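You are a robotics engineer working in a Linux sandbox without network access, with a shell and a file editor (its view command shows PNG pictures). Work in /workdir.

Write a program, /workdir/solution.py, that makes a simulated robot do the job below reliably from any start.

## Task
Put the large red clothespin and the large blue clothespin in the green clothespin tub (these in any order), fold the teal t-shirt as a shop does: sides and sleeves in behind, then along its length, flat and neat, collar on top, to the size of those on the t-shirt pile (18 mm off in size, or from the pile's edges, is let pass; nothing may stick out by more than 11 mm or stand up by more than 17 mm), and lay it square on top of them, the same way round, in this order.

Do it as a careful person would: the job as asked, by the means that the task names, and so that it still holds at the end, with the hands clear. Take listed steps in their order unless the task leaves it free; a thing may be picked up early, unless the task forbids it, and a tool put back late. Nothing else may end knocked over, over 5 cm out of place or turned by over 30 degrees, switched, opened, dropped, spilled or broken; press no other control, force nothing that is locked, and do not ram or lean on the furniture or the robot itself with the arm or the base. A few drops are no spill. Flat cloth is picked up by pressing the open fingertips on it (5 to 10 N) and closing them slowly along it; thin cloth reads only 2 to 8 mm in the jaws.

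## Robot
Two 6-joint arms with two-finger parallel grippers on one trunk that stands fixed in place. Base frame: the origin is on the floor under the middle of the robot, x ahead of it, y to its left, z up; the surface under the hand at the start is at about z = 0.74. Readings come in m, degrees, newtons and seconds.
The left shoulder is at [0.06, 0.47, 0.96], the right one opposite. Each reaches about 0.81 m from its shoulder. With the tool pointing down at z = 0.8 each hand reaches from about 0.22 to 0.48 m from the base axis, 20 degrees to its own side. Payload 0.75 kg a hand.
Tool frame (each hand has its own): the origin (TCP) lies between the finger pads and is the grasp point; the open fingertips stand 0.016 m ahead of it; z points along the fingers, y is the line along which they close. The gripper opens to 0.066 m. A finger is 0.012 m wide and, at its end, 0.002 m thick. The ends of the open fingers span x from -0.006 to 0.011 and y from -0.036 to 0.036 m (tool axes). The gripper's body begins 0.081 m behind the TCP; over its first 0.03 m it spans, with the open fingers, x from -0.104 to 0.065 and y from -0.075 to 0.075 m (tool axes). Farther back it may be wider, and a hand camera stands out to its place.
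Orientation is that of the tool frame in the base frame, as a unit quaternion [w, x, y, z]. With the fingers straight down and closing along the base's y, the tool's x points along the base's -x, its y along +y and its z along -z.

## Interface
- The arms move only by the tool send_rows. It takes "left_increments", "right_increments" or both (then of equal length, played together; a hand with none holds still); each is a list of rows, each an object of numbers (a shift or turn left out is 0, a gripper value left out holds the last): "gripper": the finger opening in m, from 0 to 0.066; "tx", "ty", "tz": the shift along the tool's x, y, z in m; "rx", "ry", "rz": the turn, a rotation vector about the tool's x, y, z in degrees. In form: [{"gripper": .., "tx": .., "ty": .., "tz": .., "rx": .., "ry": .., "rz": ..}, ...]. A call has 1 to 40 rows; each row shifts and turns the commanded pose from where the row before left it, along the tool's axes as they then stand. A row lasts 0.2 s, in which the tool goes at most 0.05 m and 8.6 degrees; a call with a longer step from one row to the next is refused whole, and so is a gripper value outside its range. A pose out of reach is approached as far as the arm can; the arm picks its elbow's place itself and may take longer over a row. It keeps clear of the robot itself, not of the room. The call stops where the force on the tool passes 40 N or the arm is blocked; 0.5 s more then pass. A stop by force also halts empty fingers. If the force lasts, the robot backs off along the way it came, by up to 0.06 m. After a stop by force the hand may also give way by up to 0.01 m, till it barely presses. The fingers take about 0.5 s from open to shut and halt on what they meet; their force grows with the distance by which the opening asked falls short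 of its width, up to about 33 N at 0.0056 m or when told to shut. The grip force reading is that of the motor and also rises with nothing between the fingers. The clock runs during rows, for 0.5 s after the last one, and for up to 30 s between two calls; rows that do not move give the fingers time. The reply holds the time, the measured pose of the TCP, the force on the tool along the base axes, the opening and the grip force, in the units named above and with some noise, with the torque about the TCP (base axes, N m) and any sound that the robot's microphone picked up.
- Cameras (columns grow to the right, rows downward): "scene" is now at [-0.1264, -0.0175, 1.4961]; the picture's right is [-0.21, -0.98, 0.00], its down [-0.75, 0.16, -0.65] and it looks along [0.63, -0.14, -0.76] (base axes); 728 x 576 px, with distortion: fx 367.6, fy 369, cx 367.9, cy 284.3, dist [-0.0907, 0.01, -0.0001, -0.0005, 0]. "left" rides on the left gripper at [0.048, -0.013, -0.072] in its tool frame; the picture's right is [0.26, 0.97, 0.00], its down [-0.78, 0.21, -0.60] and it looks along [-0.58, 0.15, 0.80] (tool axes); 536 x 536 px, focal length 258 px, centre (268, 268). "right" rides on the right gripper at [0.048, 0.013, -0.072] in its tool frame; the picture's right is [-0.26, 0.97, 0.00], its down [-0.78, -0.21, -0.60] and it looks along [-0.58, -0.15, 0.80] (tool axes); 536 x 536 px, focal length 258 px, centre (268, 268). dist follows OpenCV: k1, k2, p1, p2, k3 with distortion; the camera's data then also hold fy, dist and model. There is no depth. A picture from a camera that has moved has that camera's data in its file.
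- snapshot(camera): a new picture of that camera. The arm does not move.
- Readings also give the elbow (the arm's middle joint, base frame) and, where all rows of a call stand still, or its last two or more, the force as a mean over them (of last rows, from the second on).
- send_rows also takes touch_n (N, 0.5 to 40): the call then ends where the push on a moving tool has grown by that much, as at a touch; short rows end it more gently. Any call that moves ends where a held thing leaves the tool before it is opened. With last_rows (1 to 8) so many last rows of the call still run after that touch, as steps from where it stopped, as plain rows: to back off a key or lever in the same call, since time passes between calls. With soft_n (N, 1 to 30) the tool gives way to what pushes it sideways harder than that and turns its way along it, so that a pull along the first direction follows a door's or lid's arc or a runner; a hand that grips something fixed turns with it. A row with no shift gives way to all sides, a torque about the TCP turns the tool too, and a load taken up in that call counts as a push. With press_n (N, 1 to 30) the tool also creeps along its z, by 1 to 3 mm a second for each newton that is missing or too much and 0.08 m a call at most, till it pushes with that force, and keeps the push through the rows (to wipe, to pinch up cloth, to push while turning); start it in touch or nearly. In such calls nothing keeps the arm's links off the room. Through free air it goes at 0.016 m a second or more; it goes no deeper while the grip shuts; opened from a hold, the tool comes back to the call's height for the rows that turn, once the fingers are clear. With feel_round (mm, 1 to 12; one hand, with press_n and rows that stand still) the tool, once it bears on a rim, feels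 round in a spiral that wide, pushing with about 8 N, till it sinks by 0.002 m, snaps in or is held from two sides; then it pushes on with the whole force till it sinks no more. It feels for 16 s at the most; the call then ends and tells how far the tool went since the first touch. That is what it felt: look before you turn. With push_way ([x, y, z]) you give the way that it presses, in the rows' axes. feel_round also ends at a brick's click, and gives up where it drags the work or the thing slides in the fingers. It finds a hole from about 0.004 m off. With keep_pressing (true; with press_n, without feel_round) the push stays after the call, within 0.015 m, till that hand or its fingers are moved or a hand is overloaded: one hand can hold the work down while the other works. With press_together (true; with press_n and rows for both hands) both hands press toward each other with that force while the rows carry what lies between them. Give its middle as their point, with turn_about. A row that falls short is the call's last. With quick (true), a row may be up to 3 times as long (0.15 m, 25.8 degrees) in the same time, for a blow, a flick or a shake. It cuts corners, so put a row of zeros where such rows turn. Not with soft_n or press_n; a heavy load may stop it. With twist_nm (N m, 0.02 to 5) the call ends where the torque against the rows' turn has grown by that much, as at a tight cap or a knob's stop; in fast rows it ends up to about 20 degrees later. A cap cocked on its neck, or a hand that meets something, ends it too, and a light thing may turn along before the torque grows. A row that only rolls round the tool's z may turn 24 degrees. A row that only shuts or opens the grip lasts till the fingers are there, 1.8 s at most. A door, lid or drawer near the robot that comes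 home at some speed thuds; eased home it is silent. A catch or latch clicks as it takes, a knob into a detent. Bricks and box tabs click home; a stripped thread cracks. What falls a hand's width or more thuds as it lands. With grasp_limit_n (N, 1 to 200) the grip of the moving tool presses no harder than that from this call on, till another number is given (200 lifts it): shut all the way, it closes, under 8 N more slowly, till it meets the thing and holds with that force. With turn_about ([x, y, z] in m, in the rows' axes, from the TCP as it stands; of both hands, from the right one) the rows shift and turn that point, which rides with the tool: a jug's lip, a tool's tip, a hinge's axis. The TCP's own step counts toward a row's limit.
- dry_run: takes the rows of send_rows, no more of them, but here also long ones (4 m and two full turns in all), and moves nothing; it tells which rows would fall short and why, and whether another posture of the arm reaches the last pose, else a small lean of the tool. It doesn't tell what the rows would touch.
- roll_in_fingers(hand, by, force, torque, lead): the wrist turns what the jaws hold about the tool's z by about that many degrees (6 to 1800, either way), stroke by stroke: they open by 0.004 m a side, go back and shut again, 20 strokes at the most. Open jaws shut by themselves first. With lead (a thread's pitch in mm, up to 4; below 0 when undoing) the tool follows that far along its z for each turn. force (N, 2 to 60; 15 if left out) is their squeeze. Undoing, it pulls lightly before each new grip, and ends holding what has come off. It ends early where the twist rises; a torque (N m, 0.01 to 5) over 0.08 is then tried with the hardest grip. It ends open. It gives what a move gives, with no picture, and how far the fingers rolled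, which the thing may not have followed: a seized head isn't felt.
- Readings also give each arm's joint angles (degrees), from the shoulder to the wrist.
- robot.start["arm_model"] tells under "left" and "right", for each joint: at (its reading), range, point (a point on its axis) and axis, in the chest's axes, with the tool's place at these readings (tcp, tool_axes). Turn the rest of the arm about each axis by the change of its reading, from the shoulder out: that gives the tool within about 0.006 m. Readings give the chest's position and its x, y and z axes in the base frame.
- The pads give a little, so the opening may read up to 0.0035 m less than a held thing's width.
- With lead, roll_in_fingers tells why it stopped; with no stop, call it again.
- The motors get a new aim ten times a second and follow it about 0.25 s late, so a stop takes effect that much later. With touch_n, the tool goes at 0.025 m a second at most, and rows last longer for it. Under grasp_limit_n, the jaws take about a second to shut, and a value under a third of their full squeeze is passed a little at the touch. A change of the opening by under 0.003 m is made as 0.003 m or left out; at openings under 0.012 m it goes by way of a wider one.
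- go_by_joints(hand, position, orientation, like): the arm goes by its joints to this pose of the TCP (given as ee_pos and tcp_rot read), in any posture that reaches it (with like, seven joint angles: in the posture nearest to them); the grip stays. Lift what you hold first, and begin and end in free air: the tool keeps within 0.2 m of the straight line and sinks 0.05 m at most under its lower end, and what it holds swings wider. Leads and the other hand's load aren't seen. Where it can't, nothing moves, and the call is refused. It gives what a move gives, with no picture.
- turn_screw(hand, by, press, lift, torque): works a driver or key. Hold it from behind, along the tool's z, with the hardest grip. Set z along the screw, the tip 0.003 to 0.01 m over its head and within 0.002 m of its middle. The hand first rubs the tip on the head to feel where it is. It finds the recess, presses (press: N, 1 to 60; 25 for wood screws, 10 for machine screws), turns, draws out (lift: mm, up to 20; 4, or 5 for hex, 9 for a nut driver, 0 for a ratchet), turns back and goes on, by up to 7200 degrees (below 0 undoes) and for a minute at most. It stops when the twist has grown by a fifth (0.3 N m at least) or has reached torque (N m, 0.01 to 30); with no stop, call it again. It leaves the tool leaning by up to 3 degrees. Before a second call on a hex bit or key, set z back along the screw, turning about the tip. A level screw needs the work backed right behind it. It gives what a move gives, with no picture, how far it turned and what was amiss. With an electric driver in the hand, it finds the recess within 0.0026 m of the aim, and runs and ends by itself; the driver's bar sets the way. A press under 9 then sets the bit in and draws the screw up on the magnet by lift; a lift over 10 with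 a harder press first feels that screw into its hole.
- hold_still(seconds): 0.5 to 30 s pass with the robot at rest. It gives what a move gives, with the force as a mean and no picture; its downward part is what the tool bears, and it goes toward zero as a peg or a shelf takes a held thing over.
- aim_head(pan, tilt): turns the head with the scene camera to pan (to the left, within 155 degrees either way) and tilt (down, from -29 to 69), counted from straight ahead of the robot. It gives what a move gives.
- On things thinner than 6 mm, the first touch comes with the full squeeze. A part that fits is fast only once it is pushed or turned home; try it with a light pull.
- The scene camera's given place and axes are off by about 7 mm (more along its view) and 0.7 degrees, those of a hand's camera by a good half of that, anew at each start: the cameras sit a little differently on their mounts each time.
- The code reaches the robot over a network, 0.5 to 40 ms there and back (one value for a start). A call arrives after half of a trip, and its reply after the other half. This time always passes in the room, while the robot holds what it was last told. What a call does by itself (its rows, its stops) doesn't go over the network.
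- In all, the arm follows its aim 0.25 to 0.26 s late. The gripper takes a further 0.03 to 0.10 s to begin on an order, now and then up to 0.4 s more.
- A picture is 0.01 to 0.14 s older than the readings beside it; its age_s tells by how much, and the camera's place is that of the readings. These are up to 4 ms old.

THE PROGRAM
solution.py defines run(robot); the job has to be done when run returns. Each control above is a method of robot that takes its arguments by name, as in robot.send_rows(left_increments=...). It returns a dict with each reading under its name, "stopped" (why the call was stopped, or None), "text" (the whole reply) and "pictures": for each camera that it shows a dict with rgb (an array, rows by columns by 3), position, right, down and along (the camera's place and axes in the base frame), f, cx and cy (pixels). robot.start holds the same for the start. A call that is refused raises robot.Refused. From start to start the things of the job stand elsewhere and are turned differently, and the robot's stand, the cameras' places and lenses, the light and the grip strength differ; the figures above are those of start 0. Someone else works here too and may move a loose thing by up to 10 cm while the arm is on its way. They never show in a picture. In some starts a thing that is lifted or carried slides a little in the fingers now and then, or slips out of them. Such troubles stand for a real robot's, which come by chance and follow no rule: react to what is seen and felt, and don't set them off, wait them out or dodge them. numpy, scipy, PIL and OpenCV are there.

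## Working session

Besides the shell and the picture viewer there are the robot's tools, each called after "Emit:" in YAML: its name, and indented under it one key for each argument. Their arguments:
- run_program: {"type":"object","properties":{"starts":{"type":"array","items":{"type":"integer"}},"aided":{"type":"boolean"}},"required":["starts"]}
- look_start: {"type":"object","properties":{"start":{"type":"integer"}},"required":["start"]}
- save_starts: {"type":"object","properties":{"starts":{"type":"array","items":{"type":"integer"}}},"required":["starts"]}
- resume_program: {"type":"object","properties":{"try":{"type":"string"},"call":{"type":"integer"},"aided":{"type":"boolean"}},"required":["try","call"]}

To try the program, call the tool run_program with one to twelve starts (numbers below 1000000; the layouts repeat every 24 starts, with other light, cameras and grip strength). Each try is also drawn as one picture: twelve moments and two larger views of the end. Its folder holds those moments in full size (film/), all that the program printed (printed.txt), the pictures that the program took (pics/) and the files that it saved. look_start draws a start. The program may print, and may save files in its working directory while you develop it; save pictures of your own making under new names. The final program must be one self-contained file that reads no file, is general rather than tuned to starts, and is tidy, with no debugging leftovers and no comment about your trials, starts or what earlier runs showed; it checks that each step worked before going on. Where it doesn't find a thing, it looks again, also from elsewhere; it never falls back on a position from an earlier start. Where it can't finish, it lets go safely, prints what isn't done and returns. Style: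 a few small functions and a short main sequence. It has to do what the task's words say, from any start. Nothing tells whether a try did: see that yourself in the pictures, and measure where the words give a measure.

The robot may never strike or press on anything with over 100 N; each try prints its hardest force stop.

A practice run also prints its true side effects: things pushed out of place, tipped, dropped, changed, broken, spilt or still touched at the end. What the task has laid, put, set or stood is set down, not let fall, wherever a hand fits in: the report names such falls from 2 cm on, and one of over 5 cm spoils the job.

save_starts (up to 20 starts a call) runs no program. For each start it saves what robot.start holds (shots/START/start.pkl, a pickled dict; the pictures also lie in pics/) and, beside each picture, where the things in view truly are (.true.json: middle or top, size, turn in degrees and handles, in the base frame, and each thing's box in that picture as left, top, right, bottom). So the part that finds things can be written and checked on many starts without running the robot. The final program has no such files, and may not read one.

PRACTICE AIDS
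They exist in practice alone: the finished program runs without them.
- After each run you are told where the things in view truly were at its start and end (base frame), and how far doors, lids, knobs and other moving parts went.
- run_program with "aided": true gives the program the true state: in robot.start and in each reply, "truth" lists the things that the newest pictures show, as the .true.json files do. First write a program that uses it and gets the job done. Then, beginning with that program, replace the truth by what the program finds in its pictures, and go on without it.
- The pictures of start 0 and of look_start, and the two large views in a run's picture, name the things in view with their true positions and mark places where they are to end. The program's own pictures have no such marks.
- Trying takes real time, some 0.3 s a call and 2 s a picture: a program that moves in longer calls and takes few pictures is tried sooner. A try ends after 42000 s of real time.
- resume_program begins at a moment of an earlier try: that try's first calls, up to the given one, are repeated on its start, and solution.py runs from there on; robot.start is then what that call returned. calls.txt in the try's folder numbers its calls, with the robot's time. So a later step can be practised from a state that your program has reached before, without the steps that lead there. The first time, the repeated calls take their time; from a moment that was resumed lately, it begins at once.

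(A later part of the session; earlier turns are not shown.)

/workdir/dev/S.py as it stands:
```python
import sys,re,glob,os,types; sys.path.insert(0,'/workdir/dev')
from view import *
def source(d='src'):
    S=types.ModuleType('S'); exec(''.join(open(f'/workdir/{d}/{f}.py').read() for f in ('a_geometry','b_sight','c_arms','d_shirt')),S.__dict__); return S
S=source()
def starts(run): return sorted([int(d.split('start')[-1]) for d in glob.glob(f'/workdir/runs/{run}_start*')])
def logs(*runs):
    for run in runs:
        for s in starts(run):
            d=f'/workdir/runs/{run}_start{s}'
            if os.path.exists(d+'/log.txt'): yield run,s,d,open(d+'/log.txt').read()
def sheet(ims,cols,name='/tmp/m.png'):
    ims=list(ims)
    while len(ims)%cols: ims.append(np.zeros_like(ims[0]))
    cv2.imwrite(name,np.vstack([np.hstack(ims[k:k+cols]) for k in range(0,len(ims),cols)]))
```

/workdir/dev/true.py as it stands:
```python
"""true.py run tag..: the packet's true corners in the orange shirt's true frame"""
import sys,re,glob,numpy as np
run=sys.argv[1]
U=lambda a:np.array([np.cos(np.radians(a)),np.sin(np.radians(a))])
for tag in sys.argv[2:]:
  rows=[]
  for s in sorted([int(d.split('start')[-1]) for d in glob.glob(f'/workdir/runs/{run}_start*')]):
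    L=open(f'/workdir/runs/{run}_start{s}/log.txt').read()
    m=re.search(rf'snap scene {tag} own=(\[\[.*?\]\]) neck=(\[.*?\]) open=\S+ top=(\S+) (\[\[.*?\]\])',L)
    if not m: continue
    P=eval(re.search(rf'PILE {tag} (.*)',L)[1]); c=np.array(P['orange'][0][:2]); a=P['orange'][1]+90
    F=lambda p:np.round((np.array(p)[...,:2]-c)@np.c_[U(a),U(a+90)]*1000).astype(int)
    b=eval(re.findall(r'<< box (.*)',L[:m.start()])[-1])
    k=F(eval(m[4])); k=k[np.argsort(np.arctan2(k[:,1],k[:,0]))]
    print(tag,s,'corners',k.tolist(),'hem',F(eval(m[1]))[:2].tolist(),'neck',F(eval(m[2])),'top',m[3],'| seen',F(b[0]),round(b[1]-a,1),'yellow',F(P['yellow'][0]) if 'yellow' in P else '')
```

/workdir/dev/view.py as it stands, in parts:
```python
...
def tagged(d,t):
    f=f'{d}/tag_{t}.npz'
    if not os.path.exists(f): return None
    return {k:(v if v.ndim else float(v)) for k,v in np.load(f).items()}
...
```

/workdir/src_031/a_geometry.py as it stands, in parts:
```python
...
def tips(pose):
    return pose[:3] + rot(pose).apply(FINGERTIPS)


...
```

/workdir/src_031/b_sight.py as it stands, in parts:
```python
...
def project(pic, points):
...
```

View /tmp/m.png

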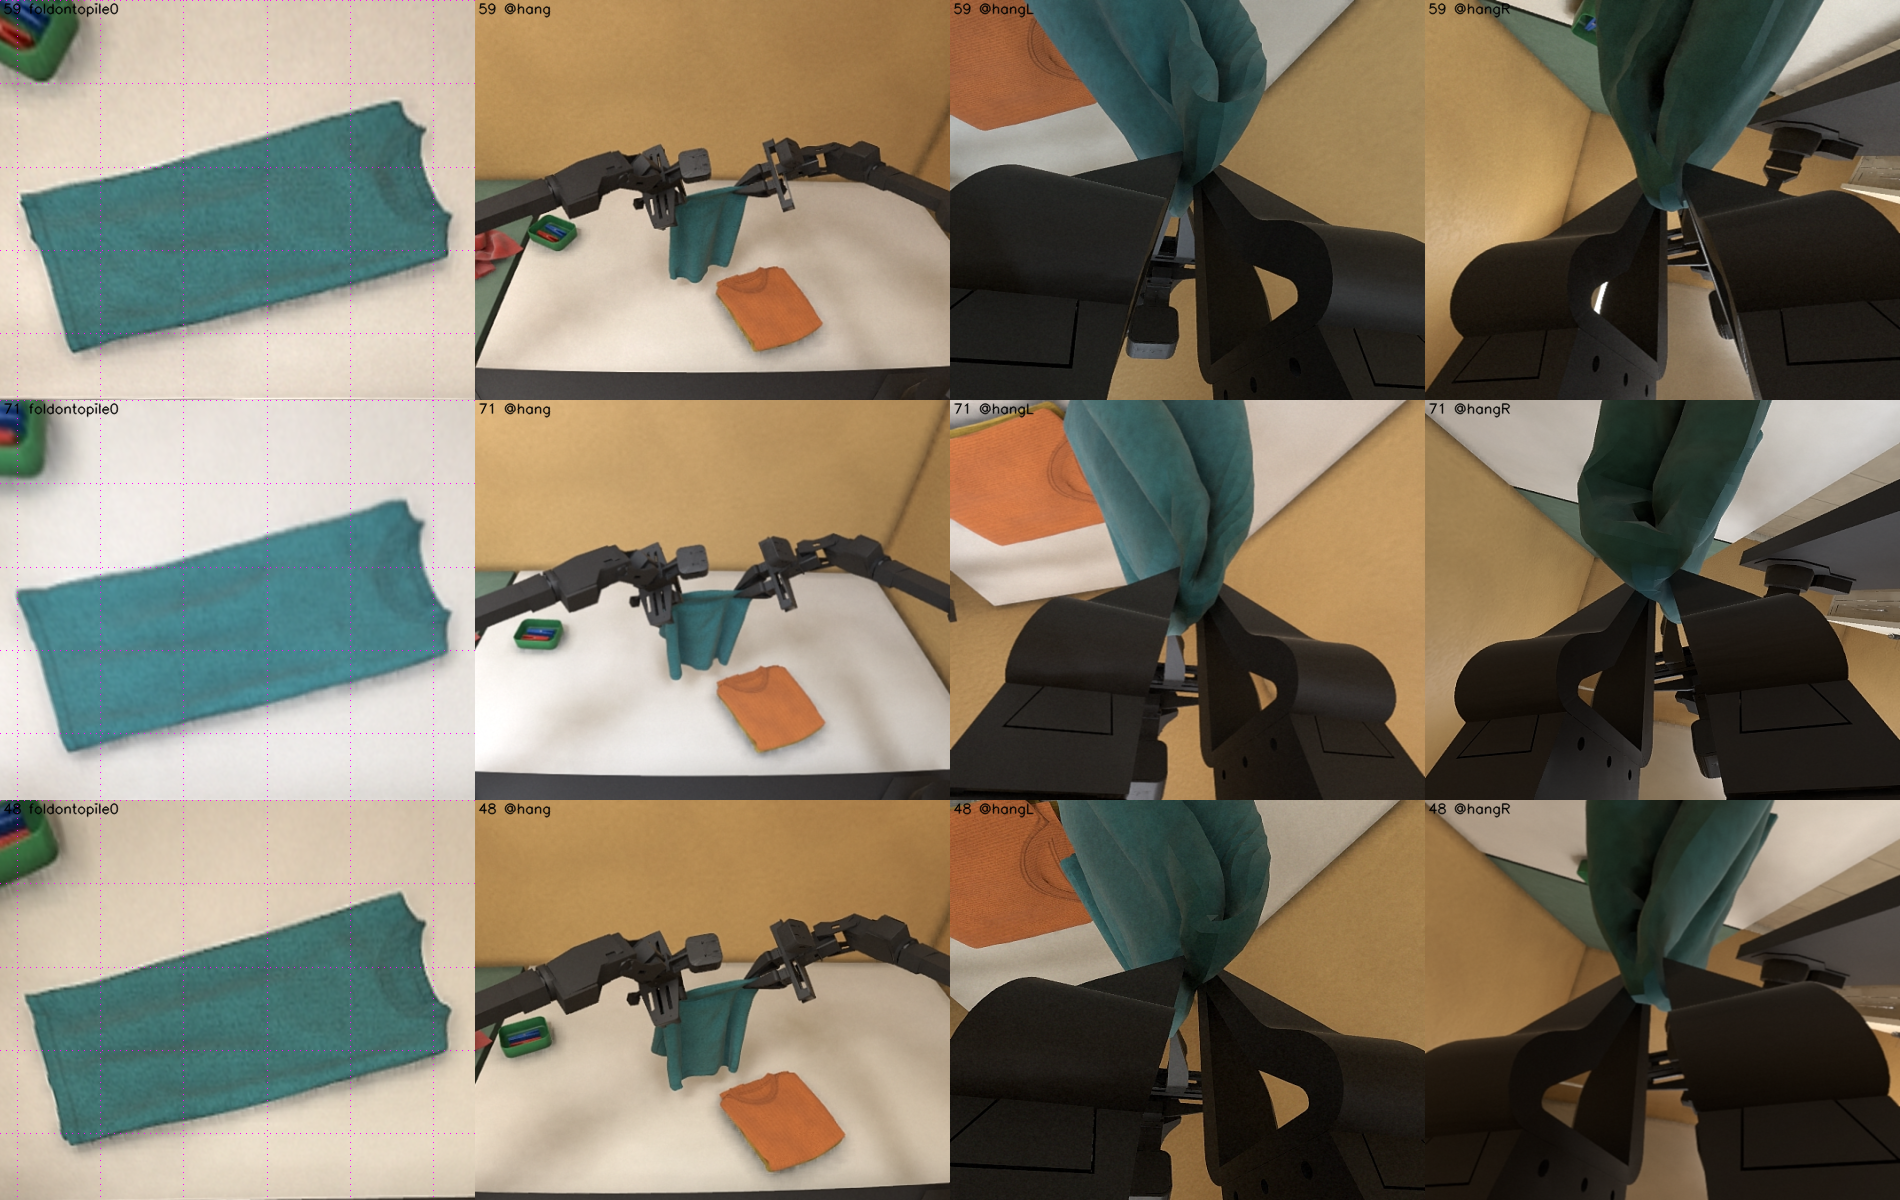

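```bash
cd /workdir; ls -d runs/*/tag_hang.npz | cut -d/ -f2 | tr '\n' ' '; grep -v '!!\|PILE' runs/031_start59/log.txt | sed -n '/>> lay_on_pile/,$p' | cut -c1-260
```

```text
012_start0 012_start1 012_start10 012_start12 012_start13 012_start14 012_start15 012_start16 012_start17 012_start23 012_start4 012_start5 013_start0 013_start1 013_start10 013_start12 013_start13 013_start14 013_start15 013_start16 013_start17 013_start23 013_start4 013_start5 014_start0 014_start1 014_start10 014_start15 014_start16 014_start17 014_start23 014_start3 014_start4 014_start5 014_start6 014_start7 015_start0 015_start1 015_start10 015_start15 015_start16 015_start17 015_start23 015_start3 015_start4 015_start5 015_start6 015_start7 016_start0 016_start1 016_start10 016_start15 016_start16 016_start17 016_start23 016_start3 016_start4 016_start5 016_start6 016_start7 017_start0 017_start1 017_start10 017_start15 017_start16 017_start17 017_start23 017_start3 017_start4 017_start5 017_start6 017_start7 018_start0 018_start1 018_start10 018_start15 018_start16 018_start17 018_start23 018_start3 018_start4 018_start5 018_start6 018_start7 019_start0 019_start1 019_start10 019_start15 019_start16 019_start17 019_start23 019_start3 019_start4 019_start5 019_start6 019_start7 020_start0 020_start1 020_start10 020_start15 020_start16 020_start17 020_start23 020_start3 020_start4 020_start5 020_start6 020_start7 031_start48 031_start52 031_start54 031_start55 031_start59 031_start60 031_start61 031_start65 031_start68 031_start69 031_start70 031_start71 >> lay_on_pile [['[..]', -75.705, [0.424, 0.123, 0.0]], [[0.389, -0.224, 0.0], 22.109]]
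>> take_middle [-75.705, [0.424, 0.123, 0.0]]
#92 t=191.5 r=1725 l [0.482 0.134 0.793] [-165  -22   -6] err=[ 5 -2  7] F=[3.5, -1.4, 2.6] w=0.0609
#92 t=191.5 r=1725 r [0.369 0.108 0.787] [20 36 10] err=[ 1  0 -1] F=[-5.0, -13.5, 3.8] w=0.0595
#93 snap left takemiddleL0 
#94 snap right takemiddleR0 
<< tips_aside 0.013
<< tips_aside -0.006
HORIZON 0.5
#95 t=193.1 r=1728 l [0.482 0.134 0.794] [-166  -22   -6] err=[ 5 -2  8] F=[1.9, -1.1, 2.2] w=0.0609
#95 t=193.1 r=1728 r [0.368 0.107 0.785] [16 46  9] err=[ 3 -1 -2] F=[-4.2, -13.0, 3.7] w=0.0595
#96 snap scene marks0 own=[[0.405, 0.373, 0.742], [0.357, 0.338, 0.741], [0.506, 0.008, 0.741], [0.396, -0.021, 0.746]] neck=[0.48, -0.09, 0.742] open=0.5 top=0.77  [ 0.012 -0.007  0.   ]
#97 t=195.7 r=1797 l [0.478 0.136 0.77 ] [-166  -20   -8] err=[ 11 -11  29] F=[6.1, -3.5, 20.8] w=0.0059
#97 t=195.7 r=1797 r [0.368 0.101 0.758] [15 47 10] err=[ 7  5 10] F=[-0.3, -2.7, 6.7] w=0.0042
#98 t=196.8 r=1835 r [0.367 0.101 0.775] [16 46  9] err=[  2  -2 -17] F=[3.4, 9.9, -5.1] w=0.066
#99 t=199.0 r=1906 r [0.365 0.101 0.758] [15 47 11] err=[ 5  8 15] F=[-0.4, -1.6, 8.6] w=0.0095
#100 snap scene marks1 own=[[0.422, 0.344, 0.742], [0.367, 0.318, 0.741], [0.503, 0.027, 0.741], [0.39, 0.005, 0.745]] neck=[0.484, -0.071, 0.742] open=0.45 top=0.769  [ 0.012 -0.007  0.   ]
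NIP pitch [0. 2.] dir [-76, -76] w [0.0059, 0.0095] H2 H1 S1 S2 N [ 32  21 -19 -26 -17]
#101 t=204.3 r=2102 l [0.443 0.006 1.072] [-88  31 -31] err=[-3  1  0] F=[-6.2, 7.6, -3.7] w=0.0056
#101 t=204.3 r=2102 r [ 0.478 -0.125  1.067] [119   2  64] err=[-7  7 -1] F=[-9.1, -1.0, -1.9] w=0.0053
#102 snap scene hang own=[[0.445, -0.022, 0.833], [0.496, -0.084, 0.831], [0.431, -0.045, 0.929], [0.502, -0.072, 0.935]] neck=[0.476, -0.049, 0.873] open=0.09 top=1.087  [ 0.012 -0.007  0.   ]
#103 snap left hangL 
#104 snap right hangR 
#105 t=210.3 r=2323 l [ 0.292 -0.192  0.832] [-73  26 -29] err=[12  3  0] F=[-2.2, 16.9, 2.4] w=0.0056
#105 t=210.3 r=2323 r [ 0.341 -0.315  0.834] [119 -16  57] err=[1 9 5] F=[-0.2, 2.1, 3.2] w=0.0053
DRAPE 0 {'asides': {'left': 0.051, 'right': -0.052}, 'outs': {'left': 23.0, 'right': 47.0}, 'roll': 22, 'wider': 0.018, 'skew': -0.006} [[0.389, -0.224, 0.0], 22.109]
HANDS d0 {'left': [[0.28, -0.1951, 0.8326, -72.5957, 25.151, -30.0715], [0.2917, -0.1919, 0.8321, -72.6709, 25.8707, -28.8871], 0.0056], 'right': [[0.3403, -0.3237, 0.829, 118.2198, -15.4876, 56.5738], [0.3411, -0.3151, 0.8337, 119.2025, -15.833, 57.0808], 0.0
#106 snap scene drapeevenly0 own=[[0.469, -0.121, 0.788], [0.529, -0.202, 0.788], [0.399, -0.177, 0.786], [0.435, -0.228, 0.805]] neck=[0.461, -0.184, 0.796] open=0.24 top=0.847  [ 0.012 -0.007  0.   ]
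   edges drape_evenly [[-82, 119], [-81, 120], [-80, 120]]
#107 t=212.3 r=2420 l [ 0.421 -0.145  0.981] [-81  39 -32] err=[  2  -1 -21] F=[3.1, -6.1, -3.7] w=0.0056
#107 t=212.3 r=2420 r [ 0.46  -0.278  0.996] [134 -15  71] err=[-5  4 -2] F=[-8.0, 1.4, -0.7] w=0.0053
#108 t=218.1 r=2674 l [ 0.299 -0.196  0.833] [-73  27 -32] err=[8 2 0] F=[-1.9, 10.6, 3.5] w=0.0056
#108 t=218.1 r=2674 r [ 0.333 -0.325  0.829] [118 -15  55] err=[-1  8  0] F=[5.0, 1.5, -4.6] w=0.0053
DRAPE 1 {'asides': {'left': 0.051, 'right': -0.052}, 'outs': {'left': 23.0, 'right': 47.0}, 'roll': 22, 'wider': 0.018, 'skew': 0.012} [[0.392, -0.231, 0.0], 22.109]
HANDS d1 {'left': [[0.2906, -0.1972, 0.8321, -73.0082, 25.9611, -32.9997], [0.2988, -0.1955, 0.8326, -73.127, 26.8256, -31.8522], 0.0056], 'right': [[0.3341, -0.3328, 0.8296, 117.8485, -13.9541, 53.9587], [0.3333, -0.3251, 0.8292, 118.2959, -15.0213, 54.753], 
#109 snap scene drapeevenly1 own=[[0.476, -0.118, 0.79], [0.53, -0.224, 0.792], [0.406, -0.194, 0.786], [0.436, -0.247, 0.799]] neck=[0.465, -0.184, 0.789] open=0.26 top=0.847  [ 0.012 -0.007  0.   ]
   edges drape_evenly [[-104, 117], [-105, 119], [-105, 119]]
#110 t=220.3 r=2794 l [ 0.422 -0.148  0.985] [-82  40 -36] err=[  2  -3 -16] F=[9.9, -20.5, 0.9] w=0.0056
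#110 t=220.3 r=2794 r [ 0.462 -0.28   0.996] [134 -15  71] err=[-4  5 -1] F=[-9.7, 0.3, -1.3] w=0.0053
#111 t=226.1 r=3055 l [ 0.3   -0.2    0.837] [-73  27 -33] err=[9 0 5] F=[0.4, 0.8, 3.3] w=0.0056
#111 t=226.1 r=3055 r [ 0.334 -0.327  0.83 ] [118 -15  55] err=[-1  8  0] F=[5.5, 0.8, -5.2] w=0.0049
DRAPE 2 {'asides': {'left': 0.051, 'right': -0.052}, 'outs': {'left': 23.0, 'right': 47.0}, 'roll': 22, 'wider': 0.018, 'skew': 0.012} [[0.393, -0.233, 0.0], 22.109]
HANDS d2 {'left': [[0.2916, -0.1994, 0.8321, -73.0082, 25.9611, -32.9997], [0.3005, -0.1995, 0.8369, -72.9041, 26.968, -32.7459], 0.0056], 'right': [[0.3351, -0.3351, 0.8296, 117.8485, -13.9541, 53.9587], [0.3345, -0.3272, 0.8301, 118.1842, -15.0253, 54.6506],
#112 snap scene drapeevenly2 own=[[0.48, -0.124, 0.79], [0.528, -0.222, 0.789], [0.407, -0.2, 0.787], [0.436, -0.25, 0.802]] neck=[0.465, -0.18, 0.796] open=0.26 top=0.851  [ 0.012 -0.007  0.   ]
   edges drape_evenly [[-107, 110], [-107, 115], [-106, 115]]
#113 snap left togoL0 
TOGO left 3
#114 snap right togoR0 
TOGO right 14
#115 t=227.4 r=3125 l [ 0.297 -0.2    0.832] [-73  27 -33] err=[7 0 3] F=[0.2, 3.4, 2.4] w=0.0056
#115 t=227.4 r=3125 r [ 0.324 -0.331  0.826] [118 -15  55] err=[-1  8  0] F=[5.3, 1.9, -4.8] w=0.0053
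#116 snap left togoL1 
TOGO left 0
#117 snap right togoR1 
TOGO right 2
#118 t=228.6 r=3175 l [ 0.297 -0.2    0.822] [-73  27 -33] err=[8 0 4] F=[-0.8, 4.1, 3.1] w=0.0056
#118 t=228.6 r=3175 r [ 0.324 -0.333  0.82 ] [119 -14  54] err=[1 7 4] F=[-0.2, 2.0, 2.0] w=0.0053
#119 snap scene pulled own=[[0.476, -0.128, 0.792], [0.522, -0.231, 0.791], [0.403, -0.204, 0.787], [0.43, -0.256, 0.801]] neck=[0.461, -0.187, 0.796] open=0.26 top=0.836  [ 0.012 -0.007  0.   ]
PACKET pulled R [-109 -107 -108 -111 -110] L [-66  20  95 109 114] near [ -1  21 -49 -30 -92] far [109 116 106 118 122]
HANDS pulled {'left': [[0.2894, -0.2003, 0.8181, -73.0082, 25.9611, -32.9997], [0.2972, -0.2003, 0.8217, -73.076, 26.8365, -32.731], 0.0056], 'right': [[0.3225, -0.3402, 0.8156, 117.8485, -13.9541, 53.9587], [0.3237, -0.3329, 0.8201, 118.6075, -14.4812, 54.405
#120 t=235.9 r=3415 l [ 0.281 -0.18   0.836] [-73  26 -32] err=[  6   2 -15] F=[4.8, -18.1, -3.5] w=0.0301
#120 t=235.9 r=3415 r [ 0.326 -0.362  0.84 ] [118 -15  55] err=[-4  6 -2] F=[-1.8, 0.7, -4.5] w=0.0301
#121 t=240.4 r=3433 l [0.328 0.496 0.998] [ 0  0 -1] err=[-3 -4 -2] F=[-5.2, -2.0, -3.6] w=0.0301
#121 t=240.4 r=3433 r [ 0.327 -0.498  0.996] [ 0 -1  1] err=[-3  2 -4] F=[-0.2, -1.3, -4.5] w=0.0301
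#122 snap scene end0 own=[[0.476, -0.128, 0.792], [0.522, -0.231, 0.791], [0.403, -0.204, 0.787], [0.43, -0.256, 0.801]] neck=[0.462, -0.187, 0.795] open=0.28 top=0.831 [[0.253, -0.19, 0.81], [0.328, -0.373, 0.797], [0.535, -0.277, 0.785], [0.445, -0.088, 0.78
PACKET end0 R [-106 -109 -109 -111 -110] L [ 78  83  95 110 114] near [-106 -114 -122 -119 -116] far [109 117 106 118 122]
#123 t=249.2 r=3554 r [ 0.36  -0.303  0.853] [97  0  0] err=[-48 -86   2] F=[-6.3, -2.1, 0.4] w=0.0655
#124 t=257.7 r=3719 r [ 0.326 -0.19   0.849] [83  0  0] err=[-82  27  -2] F=[4.0, 4.9, -1.9] w=0.0655
#125 t=262.6 r=3794 r [ 0.402 -0.216  0.844] [22 -1 -1] err=[-5  1 -7] F=[-0.5, 0.5, -3.8] w=0.0655
#126 t=265.0 r=3806 r [ 0.33  -0.496  1.   ] [0 0 1] err=[0 4 0] F=[6.8, 0.0, 1.8] w=0.0655
#127 snap scene end1 own=[[0.475, -0.127, 0.792], [0.523, -0.231, 0.791], [0.403, -0.204, 0.786], [0.429, -0.257, 0.797]] neck=[0.461, -0.187, 0.795] open=0.29 top=0.827 [[0.242, -0.197, 0.798], [0.325, -0.374, 0.79], [0.535, -0.276, 0.786], [0.444, -0.088, 0.
PACKET end1 R [-103 -107 -109 -112 -112] L [ 80  85  97 112 114] near [-126 -132 -134 -127 -121] far [109 116 106 118 120]
```

```bash
cd /workdir; ls runs/031_start59/film | tail -5; python3 dev/true.py 031 end1; python3 dev/true.py 030 end1; python3 dev/true.py 029 end1; COLS=4 RES=0.00075 python3 dev/pk.py 031 all end1
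```

```text
07_155s.png
08_186s.png
09_210s.png
10_258s.png
11_265s.png
end1 48 corners [[-116, -107], [108, -99], [119, 94], [-114, 89]] hem [[126, 46], [114, -52]] neck [95 -5] top 0.809 | seen [ 3 -9] 1.6 yellow [ 9 -6]
end1 52 corners [[-113, -90], [82, -131], [116, 108], [-113, 97]] hem [[126, 75], [116, -66]] neck [100  11] top 0.815 | seen [ 0 -4] 0.8 yellow [11 -2]
end1 54 corners [[-116, -88], [124, -84], [124, 69], [-104, 91]] hem [[126, 39], [125, -44]] neck [105  -5] top 0.817 | seen [-2 -5] 1.1 yellow [10  0]
end1 55 corners [[-112, -103], [96, -105], [111, 98], [-116, 88]] hem [[111, 49], [123, -45]] neck [ 97 -29] top 0.818 | seen [ 0 -5] 1.6 yellow [10  2]
end1 59 corners [[-116, -109], [115, -97], [101, 111], [-127, 86]] hem [[115, 63], [121, -51]] neck [80 13] top 0.827 | seen [-1  6] 0.1 yellow [11 -2]
end1 60 corners [[-121, -103], [95, -94], [115, 77], [-117, 84]] hem [[120, 36], [89, -17]] neck [88 15] top 0.819 | seen [-5  0] 0.6 yellow [13 -4]
end1 61 corners [[-114, -100], [93, -113], [112, 107], [-119, 96]] hem [[122, 44], [109, -27]] neck [101  30] top 0.81 | seen [-4  4] 0.9 yellow [13  4]
end1 65 corners [[-115, -98], [97, -110], [91, 119], [-107, 91]] hem [[129, 30], [113, -46]] neck [111  10] top 0.811 | seen [-2 -4] 0.6 yellow [11  2]
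end1 68 corners [[-124, -98], [117, -87], [119, 107], [-116, 96]] hem [[123, 58], [120, -46]] neck [87 -9] top 0.812 | seen [-2 -7] 1.0 yellow [10 -1]
end1 69 corners [[-95, -105], [134, -107], [93, 139], [-92, 95]] hem [[102, 127], [130, -95]] neck [101 -16] top 0.823 | seen [ 0 -6] 3.1 yellow [13 -1]
end1 70 corners [[-118, -88], [80, -114], [113, 108], [-117, 103]] hem [[103, 55], [113, -21]] neck [102  -8] top 0.814 | seen [-1  7] 1.0 yellow [11 -2]
end1 71 corners [[-119, -96], [88, -108], [115, 108], [-125, 84]] hem [[123, 82], [105, -37]] neck [94 15] top 0.813 | seen [-4 -1] -0.4 yellow [ 9 -4]
end1 4 corners [[-113, -83], [102, -112], [118, 111], [-115, 104]] hem [[124, 79], [103, -36]] neck [90 34] top 0.816 | seen [-6  4] -0.3 yellow [11 -1]
end1 6 corners [[-119, -92], [72, -122], [115, 93], [-121, 107]] hem [[95, 6], [91, -13]] neck [118  -5] top 0.821 | seen [1 2] 0.8 yellow [10  1]
end1 7 corners [[-111, -95], [78, -132], [129, 115], [-109, 94]] hem [[135, 74], [128, -64]] neck [101   4] top 0.812 | seen [-3 -3] 0.1 yellow [9 0]
end1 13 corners [[-105, -94], [88, -127], [115, 112], [-117, 92]] hem [[122, 62], [117, -43]] neck [109  13] top 0.813 | seen [-4 -2] 1.1 yellow [13  2]
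end1 17 corners [[-107, -86], [88, -117], [133, 87], [-104, 103]] hem [[137, 56], [119, -15]] neck [107   6] top 0.815 | seen [ 1 -4] 1.7 yellow [12  2]
end1 20 corners [[-103, -92], [80, -154], [114, 99], [-121, 83]] hem [[122, 67], [124, -84]] neck [104  16] top 0.811 | seen [-1 -8] 0.4 yellow [12  0]
end1 22 corners [[-124, -78], [85, -124], [104, 107], [-110, 110]] hem [[110, 68], [104, -70]] neck [102   8] top 0.812 | seen [-1  5] -0.0 yellow [12 -1]
end1 35 corners [[-117, -98], [120, -93], [105, 96], [-124, 90]] hem [[114, 44], [115, -70]] neck [98  9] top 0.811 | seen [-7 -1] -0.3 yellow [10 -1]
end1 44 corners [[-116, -89], [85, -129], [130, 71], [-114, 90]] hem [[128, 21], [112, -87]] neck [110  19] top 0.812 | seen [ -3 -10] 0.8 yellow [12 -1]
end1 45 corners [[-101, -79], [128, -115], [105, 117], [-122, 96]] hem [[118, 67], [118, -108]] neck [106  42] top 0.815 | seen [-5 -4] 1.0 yellow [9 0]
end1 46 corners [[-123, -81], [97, -115], [111, 100], [-110, 104]] hem [[120, 60], [99, -44]] neck [104  24] top 0.81 | seen [-4  1] -0.3 yellow [10 -3]
end1 6 corners [[-124, -96], [114, -99], [128, 110], [-105, 96]] hem [[132, 80], [114, -70]] neck [ 97 -26] top 0.812 | seen [4 0] 0.8 yellow [9 0]
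end1 26 corners [[-114, -96], [122, -90], [116, 118], [-109, 88]] hem [[134, 75], [126, -35]] neck [106  -6] top 0.812 | seen [-4 -3] 0.8 yellow [9 1]
end1 31 corners [[-111, -95], [100, -108], [126, 103], [-109, 91]] hem [[127, 84], [123, -38]] neck [114   2] top 0.812 | seen [4 0] 1.4 yellow [9 0]
end1 32 corners [[-112, -111], [92, -118], [119, 106], [-115, 79]] hem [[130, 70], [122, -34]] neck [107  -8] top 0.812 | seen [-1 -4] 1.1 yellow [12  2]
end1 33 corners [[-116, -104], [84, -114], [117, 81], [-111, 100]] hem [[120, 29], [116, -38]] neck [100  -5] top 0.812 | seen [-2 -2] 0.6 yellow [11 -2]
end1 35 corners [[-115, -97], [107, -90], [107, 89], [-127, 91]] hem [[116, 46], [111, -50]] neck [83 38] top 0.815 | seen [-4  0] -0.4 yellow [10 -1]
end1 36 corners [[-114, -84], [91, -110], [123, 104], [-110, 97]] hem [[128, 64], [117, -39]] neck [112   1] top 0.814 | seen [-4  0] 0.6 yellow [12 -5]
end1 41 corners [[-115, -98], [126, -87], [130, 112], [-103, 98]] hem [[132, 76], [125, -47]] neck [107  -9] top 0.813 | seen [-1 -6] 1.1 yellow [11  2]
end1 42 corners [[-112, -110], [124, -88], [119, 111], [-107, 89]] hem [[130, 57], [118, -41]] neck [109 -13] top 0.816 | seen [ 2 -1] 0.4 yellow [12 -2]
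end1 44 corners [[-110, -98], [86, -86], [72, 104], [-118, 98]] hem [[110, 24], [98, -61]] neck [84  2] top 0.828 | seen [-6 -8] 1.2 yellow [12  0]
end1 45 corners [[-107, -96], [109, -106], [97, 125], [-131, 78]] hem [[114, 82], [113, -62]] neck [91 19] top 0.826 | seen [-3 -2] 0.4 yellow [9 0]
end1 46 corners [[-118, -79], [113, -91], [113, 102], [-111, 104]] hem [[116, 59], [120, -78]] neck [90 -4] top 0.815 | seen [-5  3] -0.3 yellow [10 -4]
```

View /tmp/m.png

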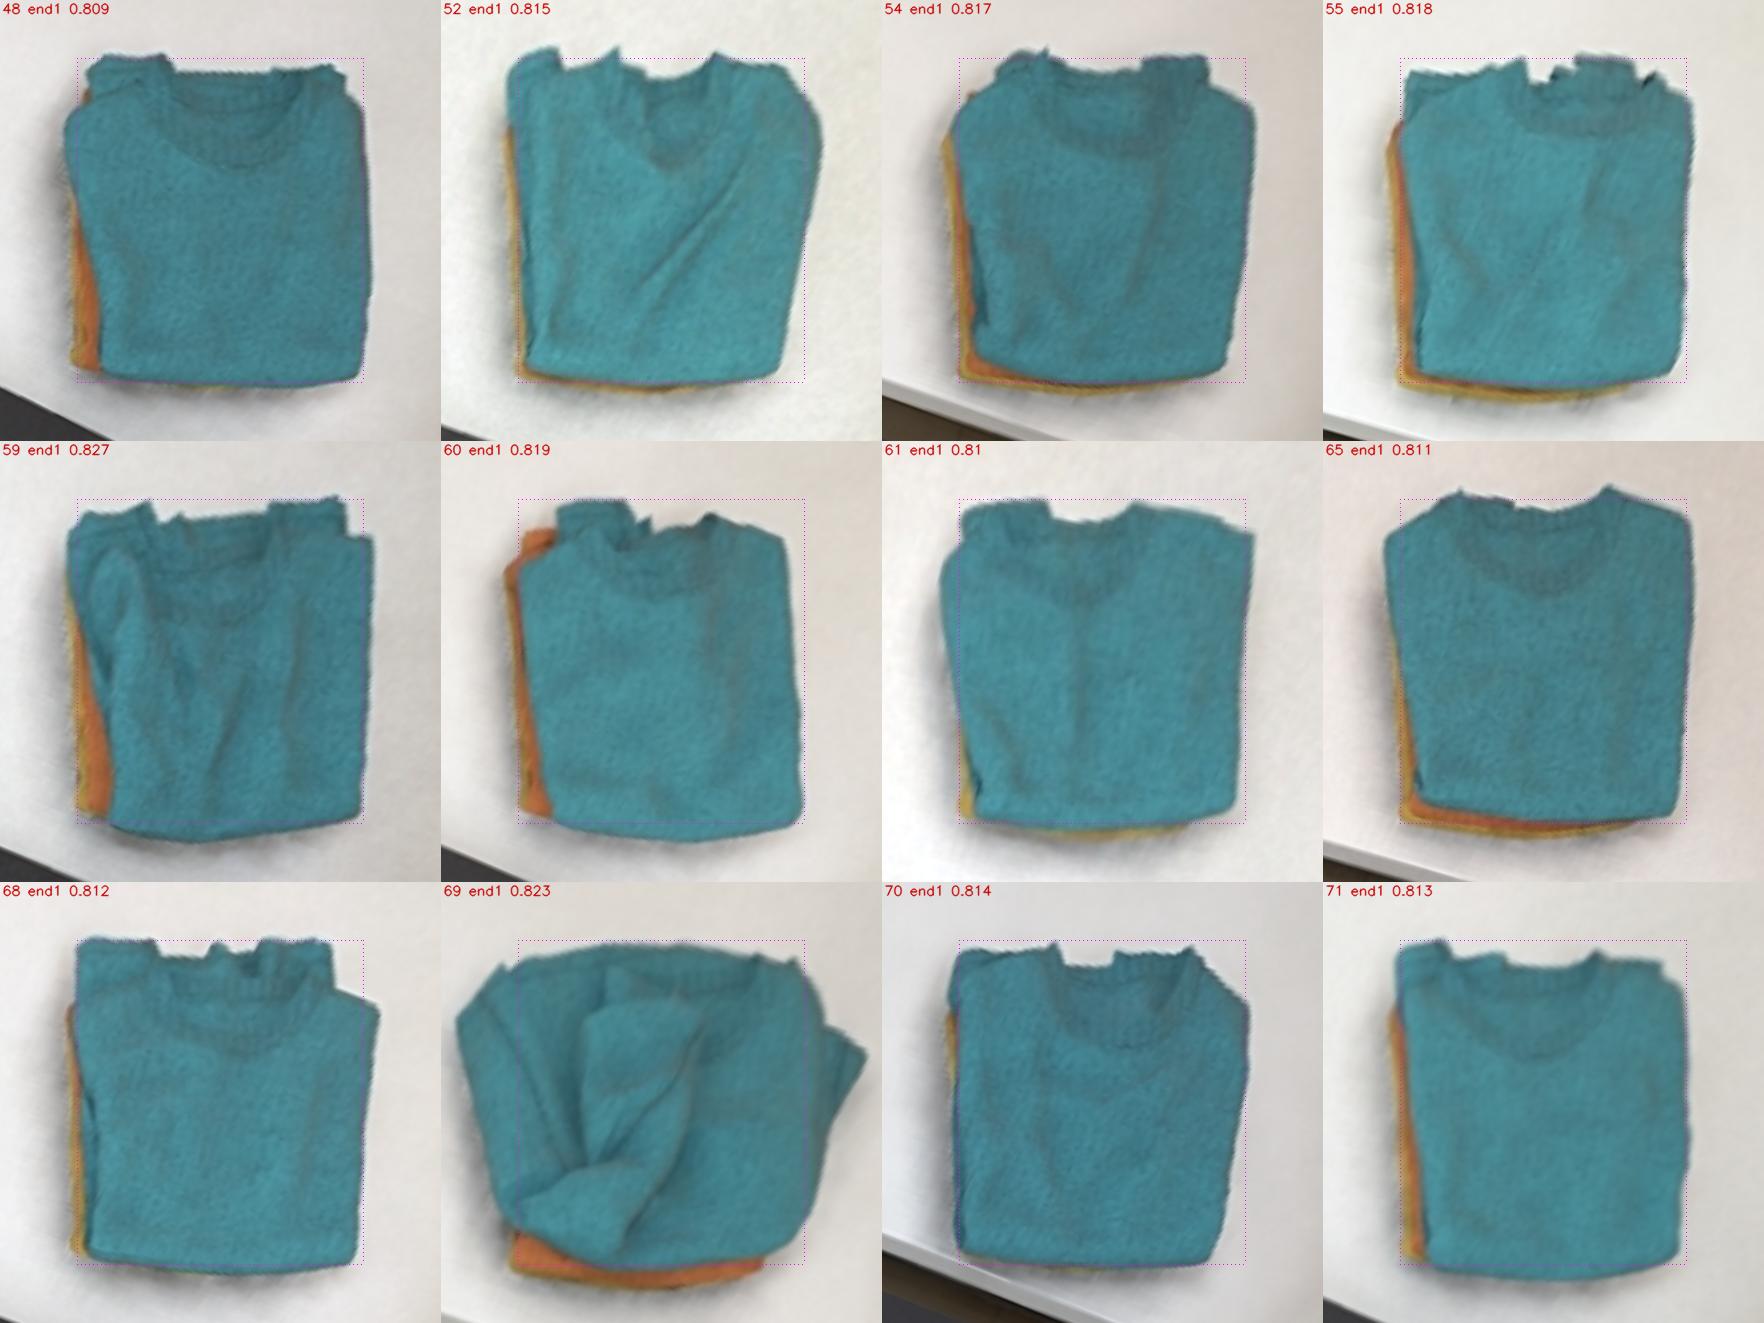

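View /workdir/runs/031_start59/film.png

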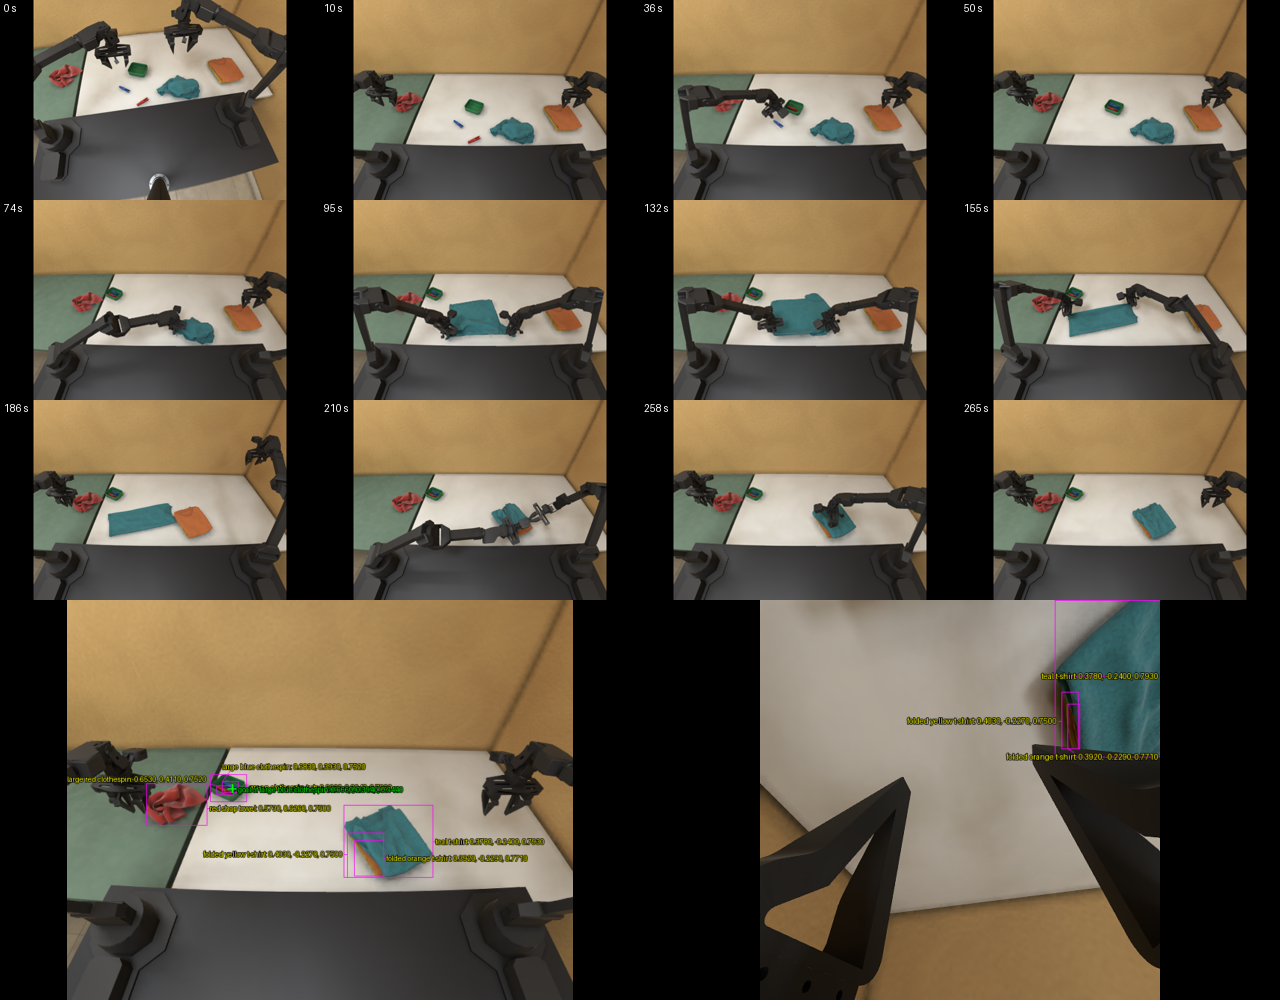

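```bash
cd /workdir; cat > /tmp/h1.py <<'E'
import sys; sys.path.insert(0,'/workdir/dev')
from S import *
ims=[]
for run,s,d,L in logs('031'):
    p=tagged(d,'hang'); i=L.index('snap scene hang ')
    P={}
    for h in 'lr':
        m=re.findall(rf' {h} \[(.*?)\] \[(.*?)\] err',L[:i])[-1]; P[h]=np.array((m[0]+' '+m[1]).split(),float)
    t={h:S.tips(P[h]) for h in P}; c=S.project(p,(t['l']+t['r'])/2).astype(int)
    k=3; x0,y0=c[0]-80,c[1]-40
    im=cv2.resize(p['rgb'][y0:y0+150,x0:x0+150],None,fx=k,fy=k,interpolation=cv2.INTER_CUBIC)[:,:,::-1].copy()
    im=np.clip(im*1.6,0,255).astype(np.uint8)
    f=lambda q:tuple(((S.project(p,q)-[x0,y0]+0.5)*k).astype(int).tolist())
    cv2.line(im,f(t['l']),f(t['r']),(0,0,255),1)
    for h in t: cv2.line(im,f(t[h]),f(t[h]-S.UP*0.22),(0,255,255),1)
    cv2.putText(im,str(s),(3,15),0,0.5,(0,0,0),1); ims.append(im)
sheet(ims,4)
E
python3 /tmp/h1.py
```

```text
(no output)
```

View /tmp/m.png

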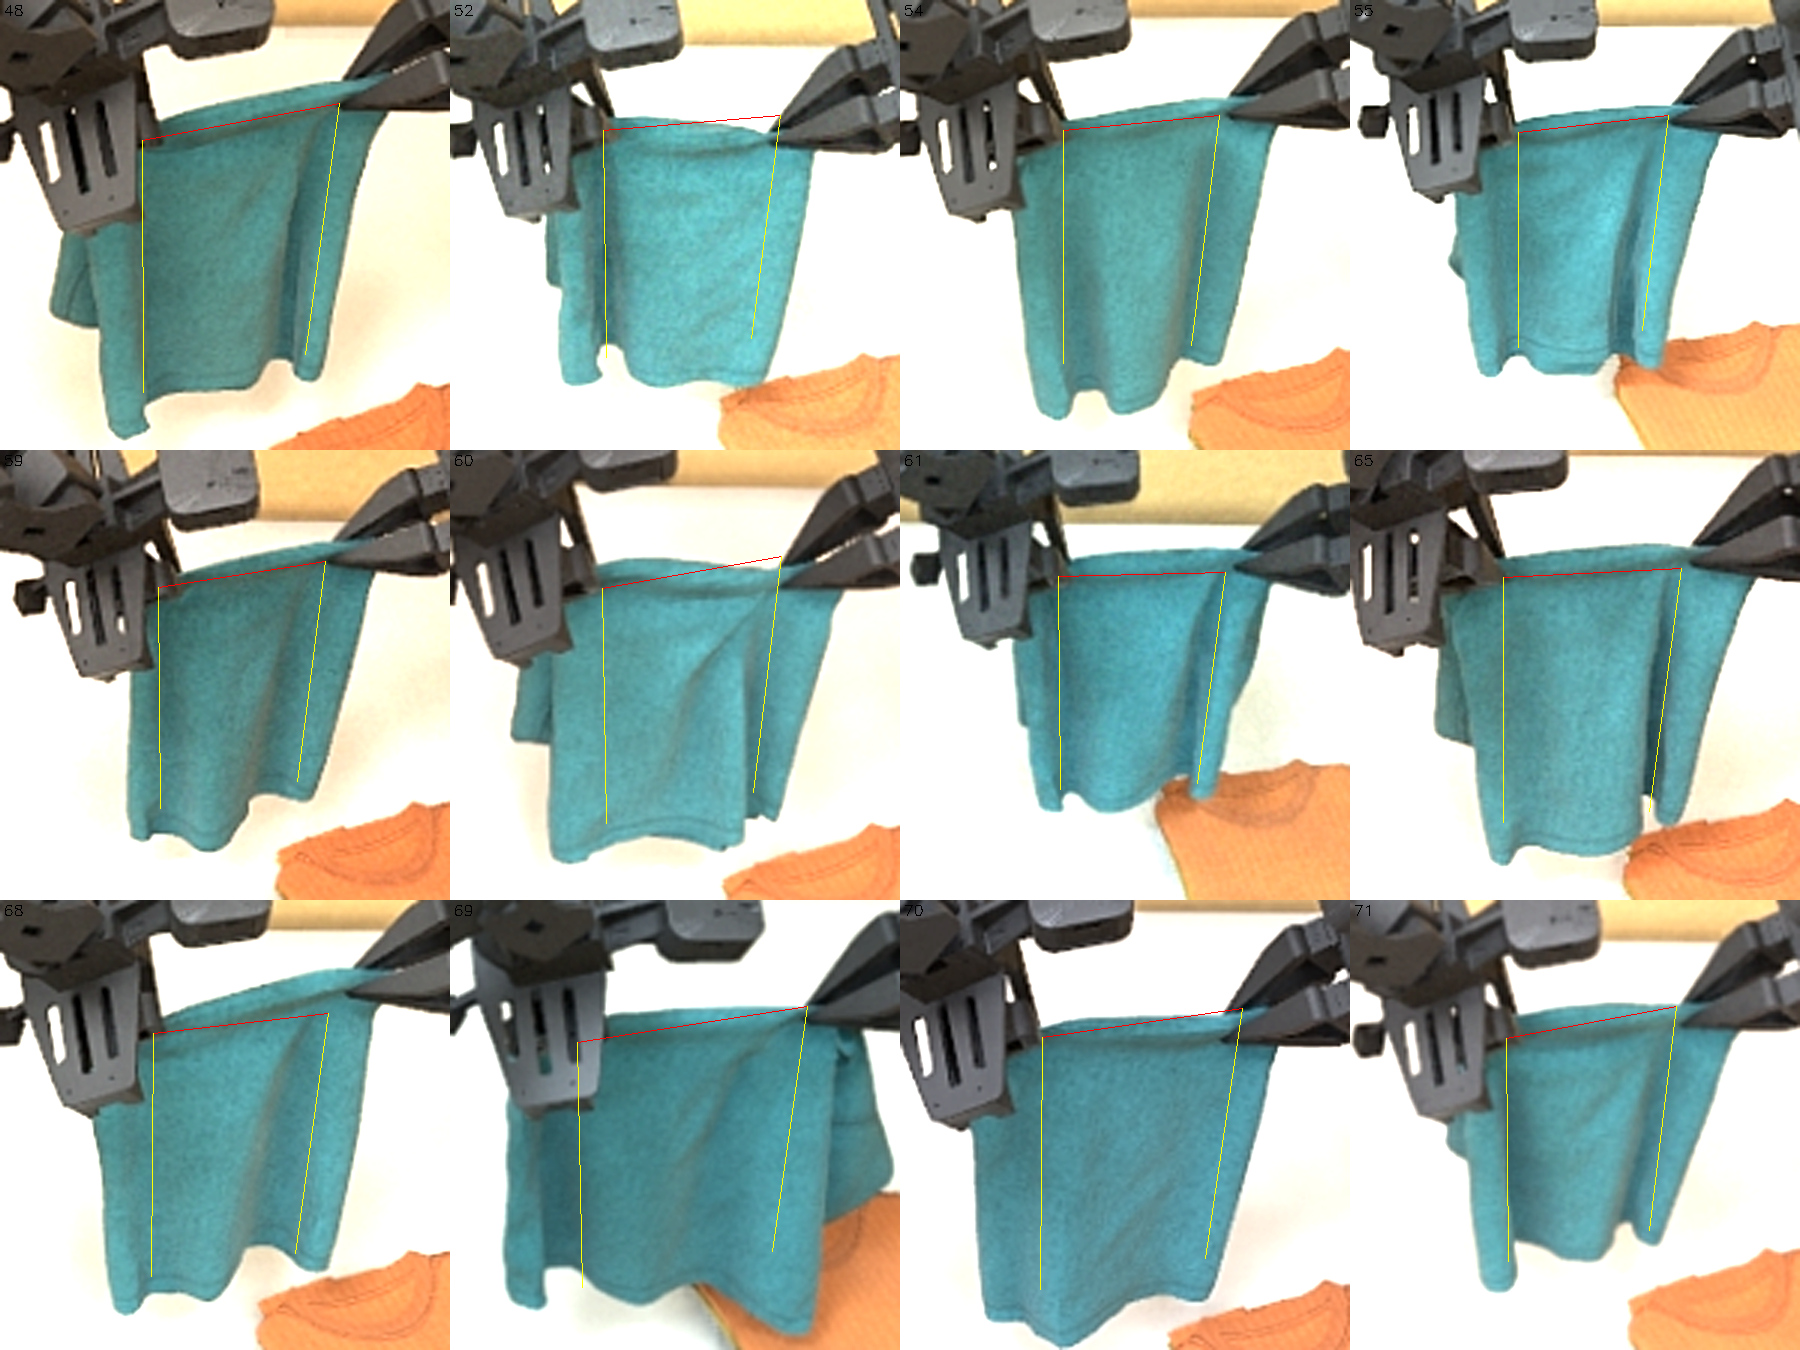

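```bash
cd /workdir; COLS=4 python3 dev/view.py 031 59,71 @takemiddleR0,@togoR1,@togoL1,@takemiddleL0 0.22 0.7 -0.15 0.33 0.001
```

```text
(no output)
```

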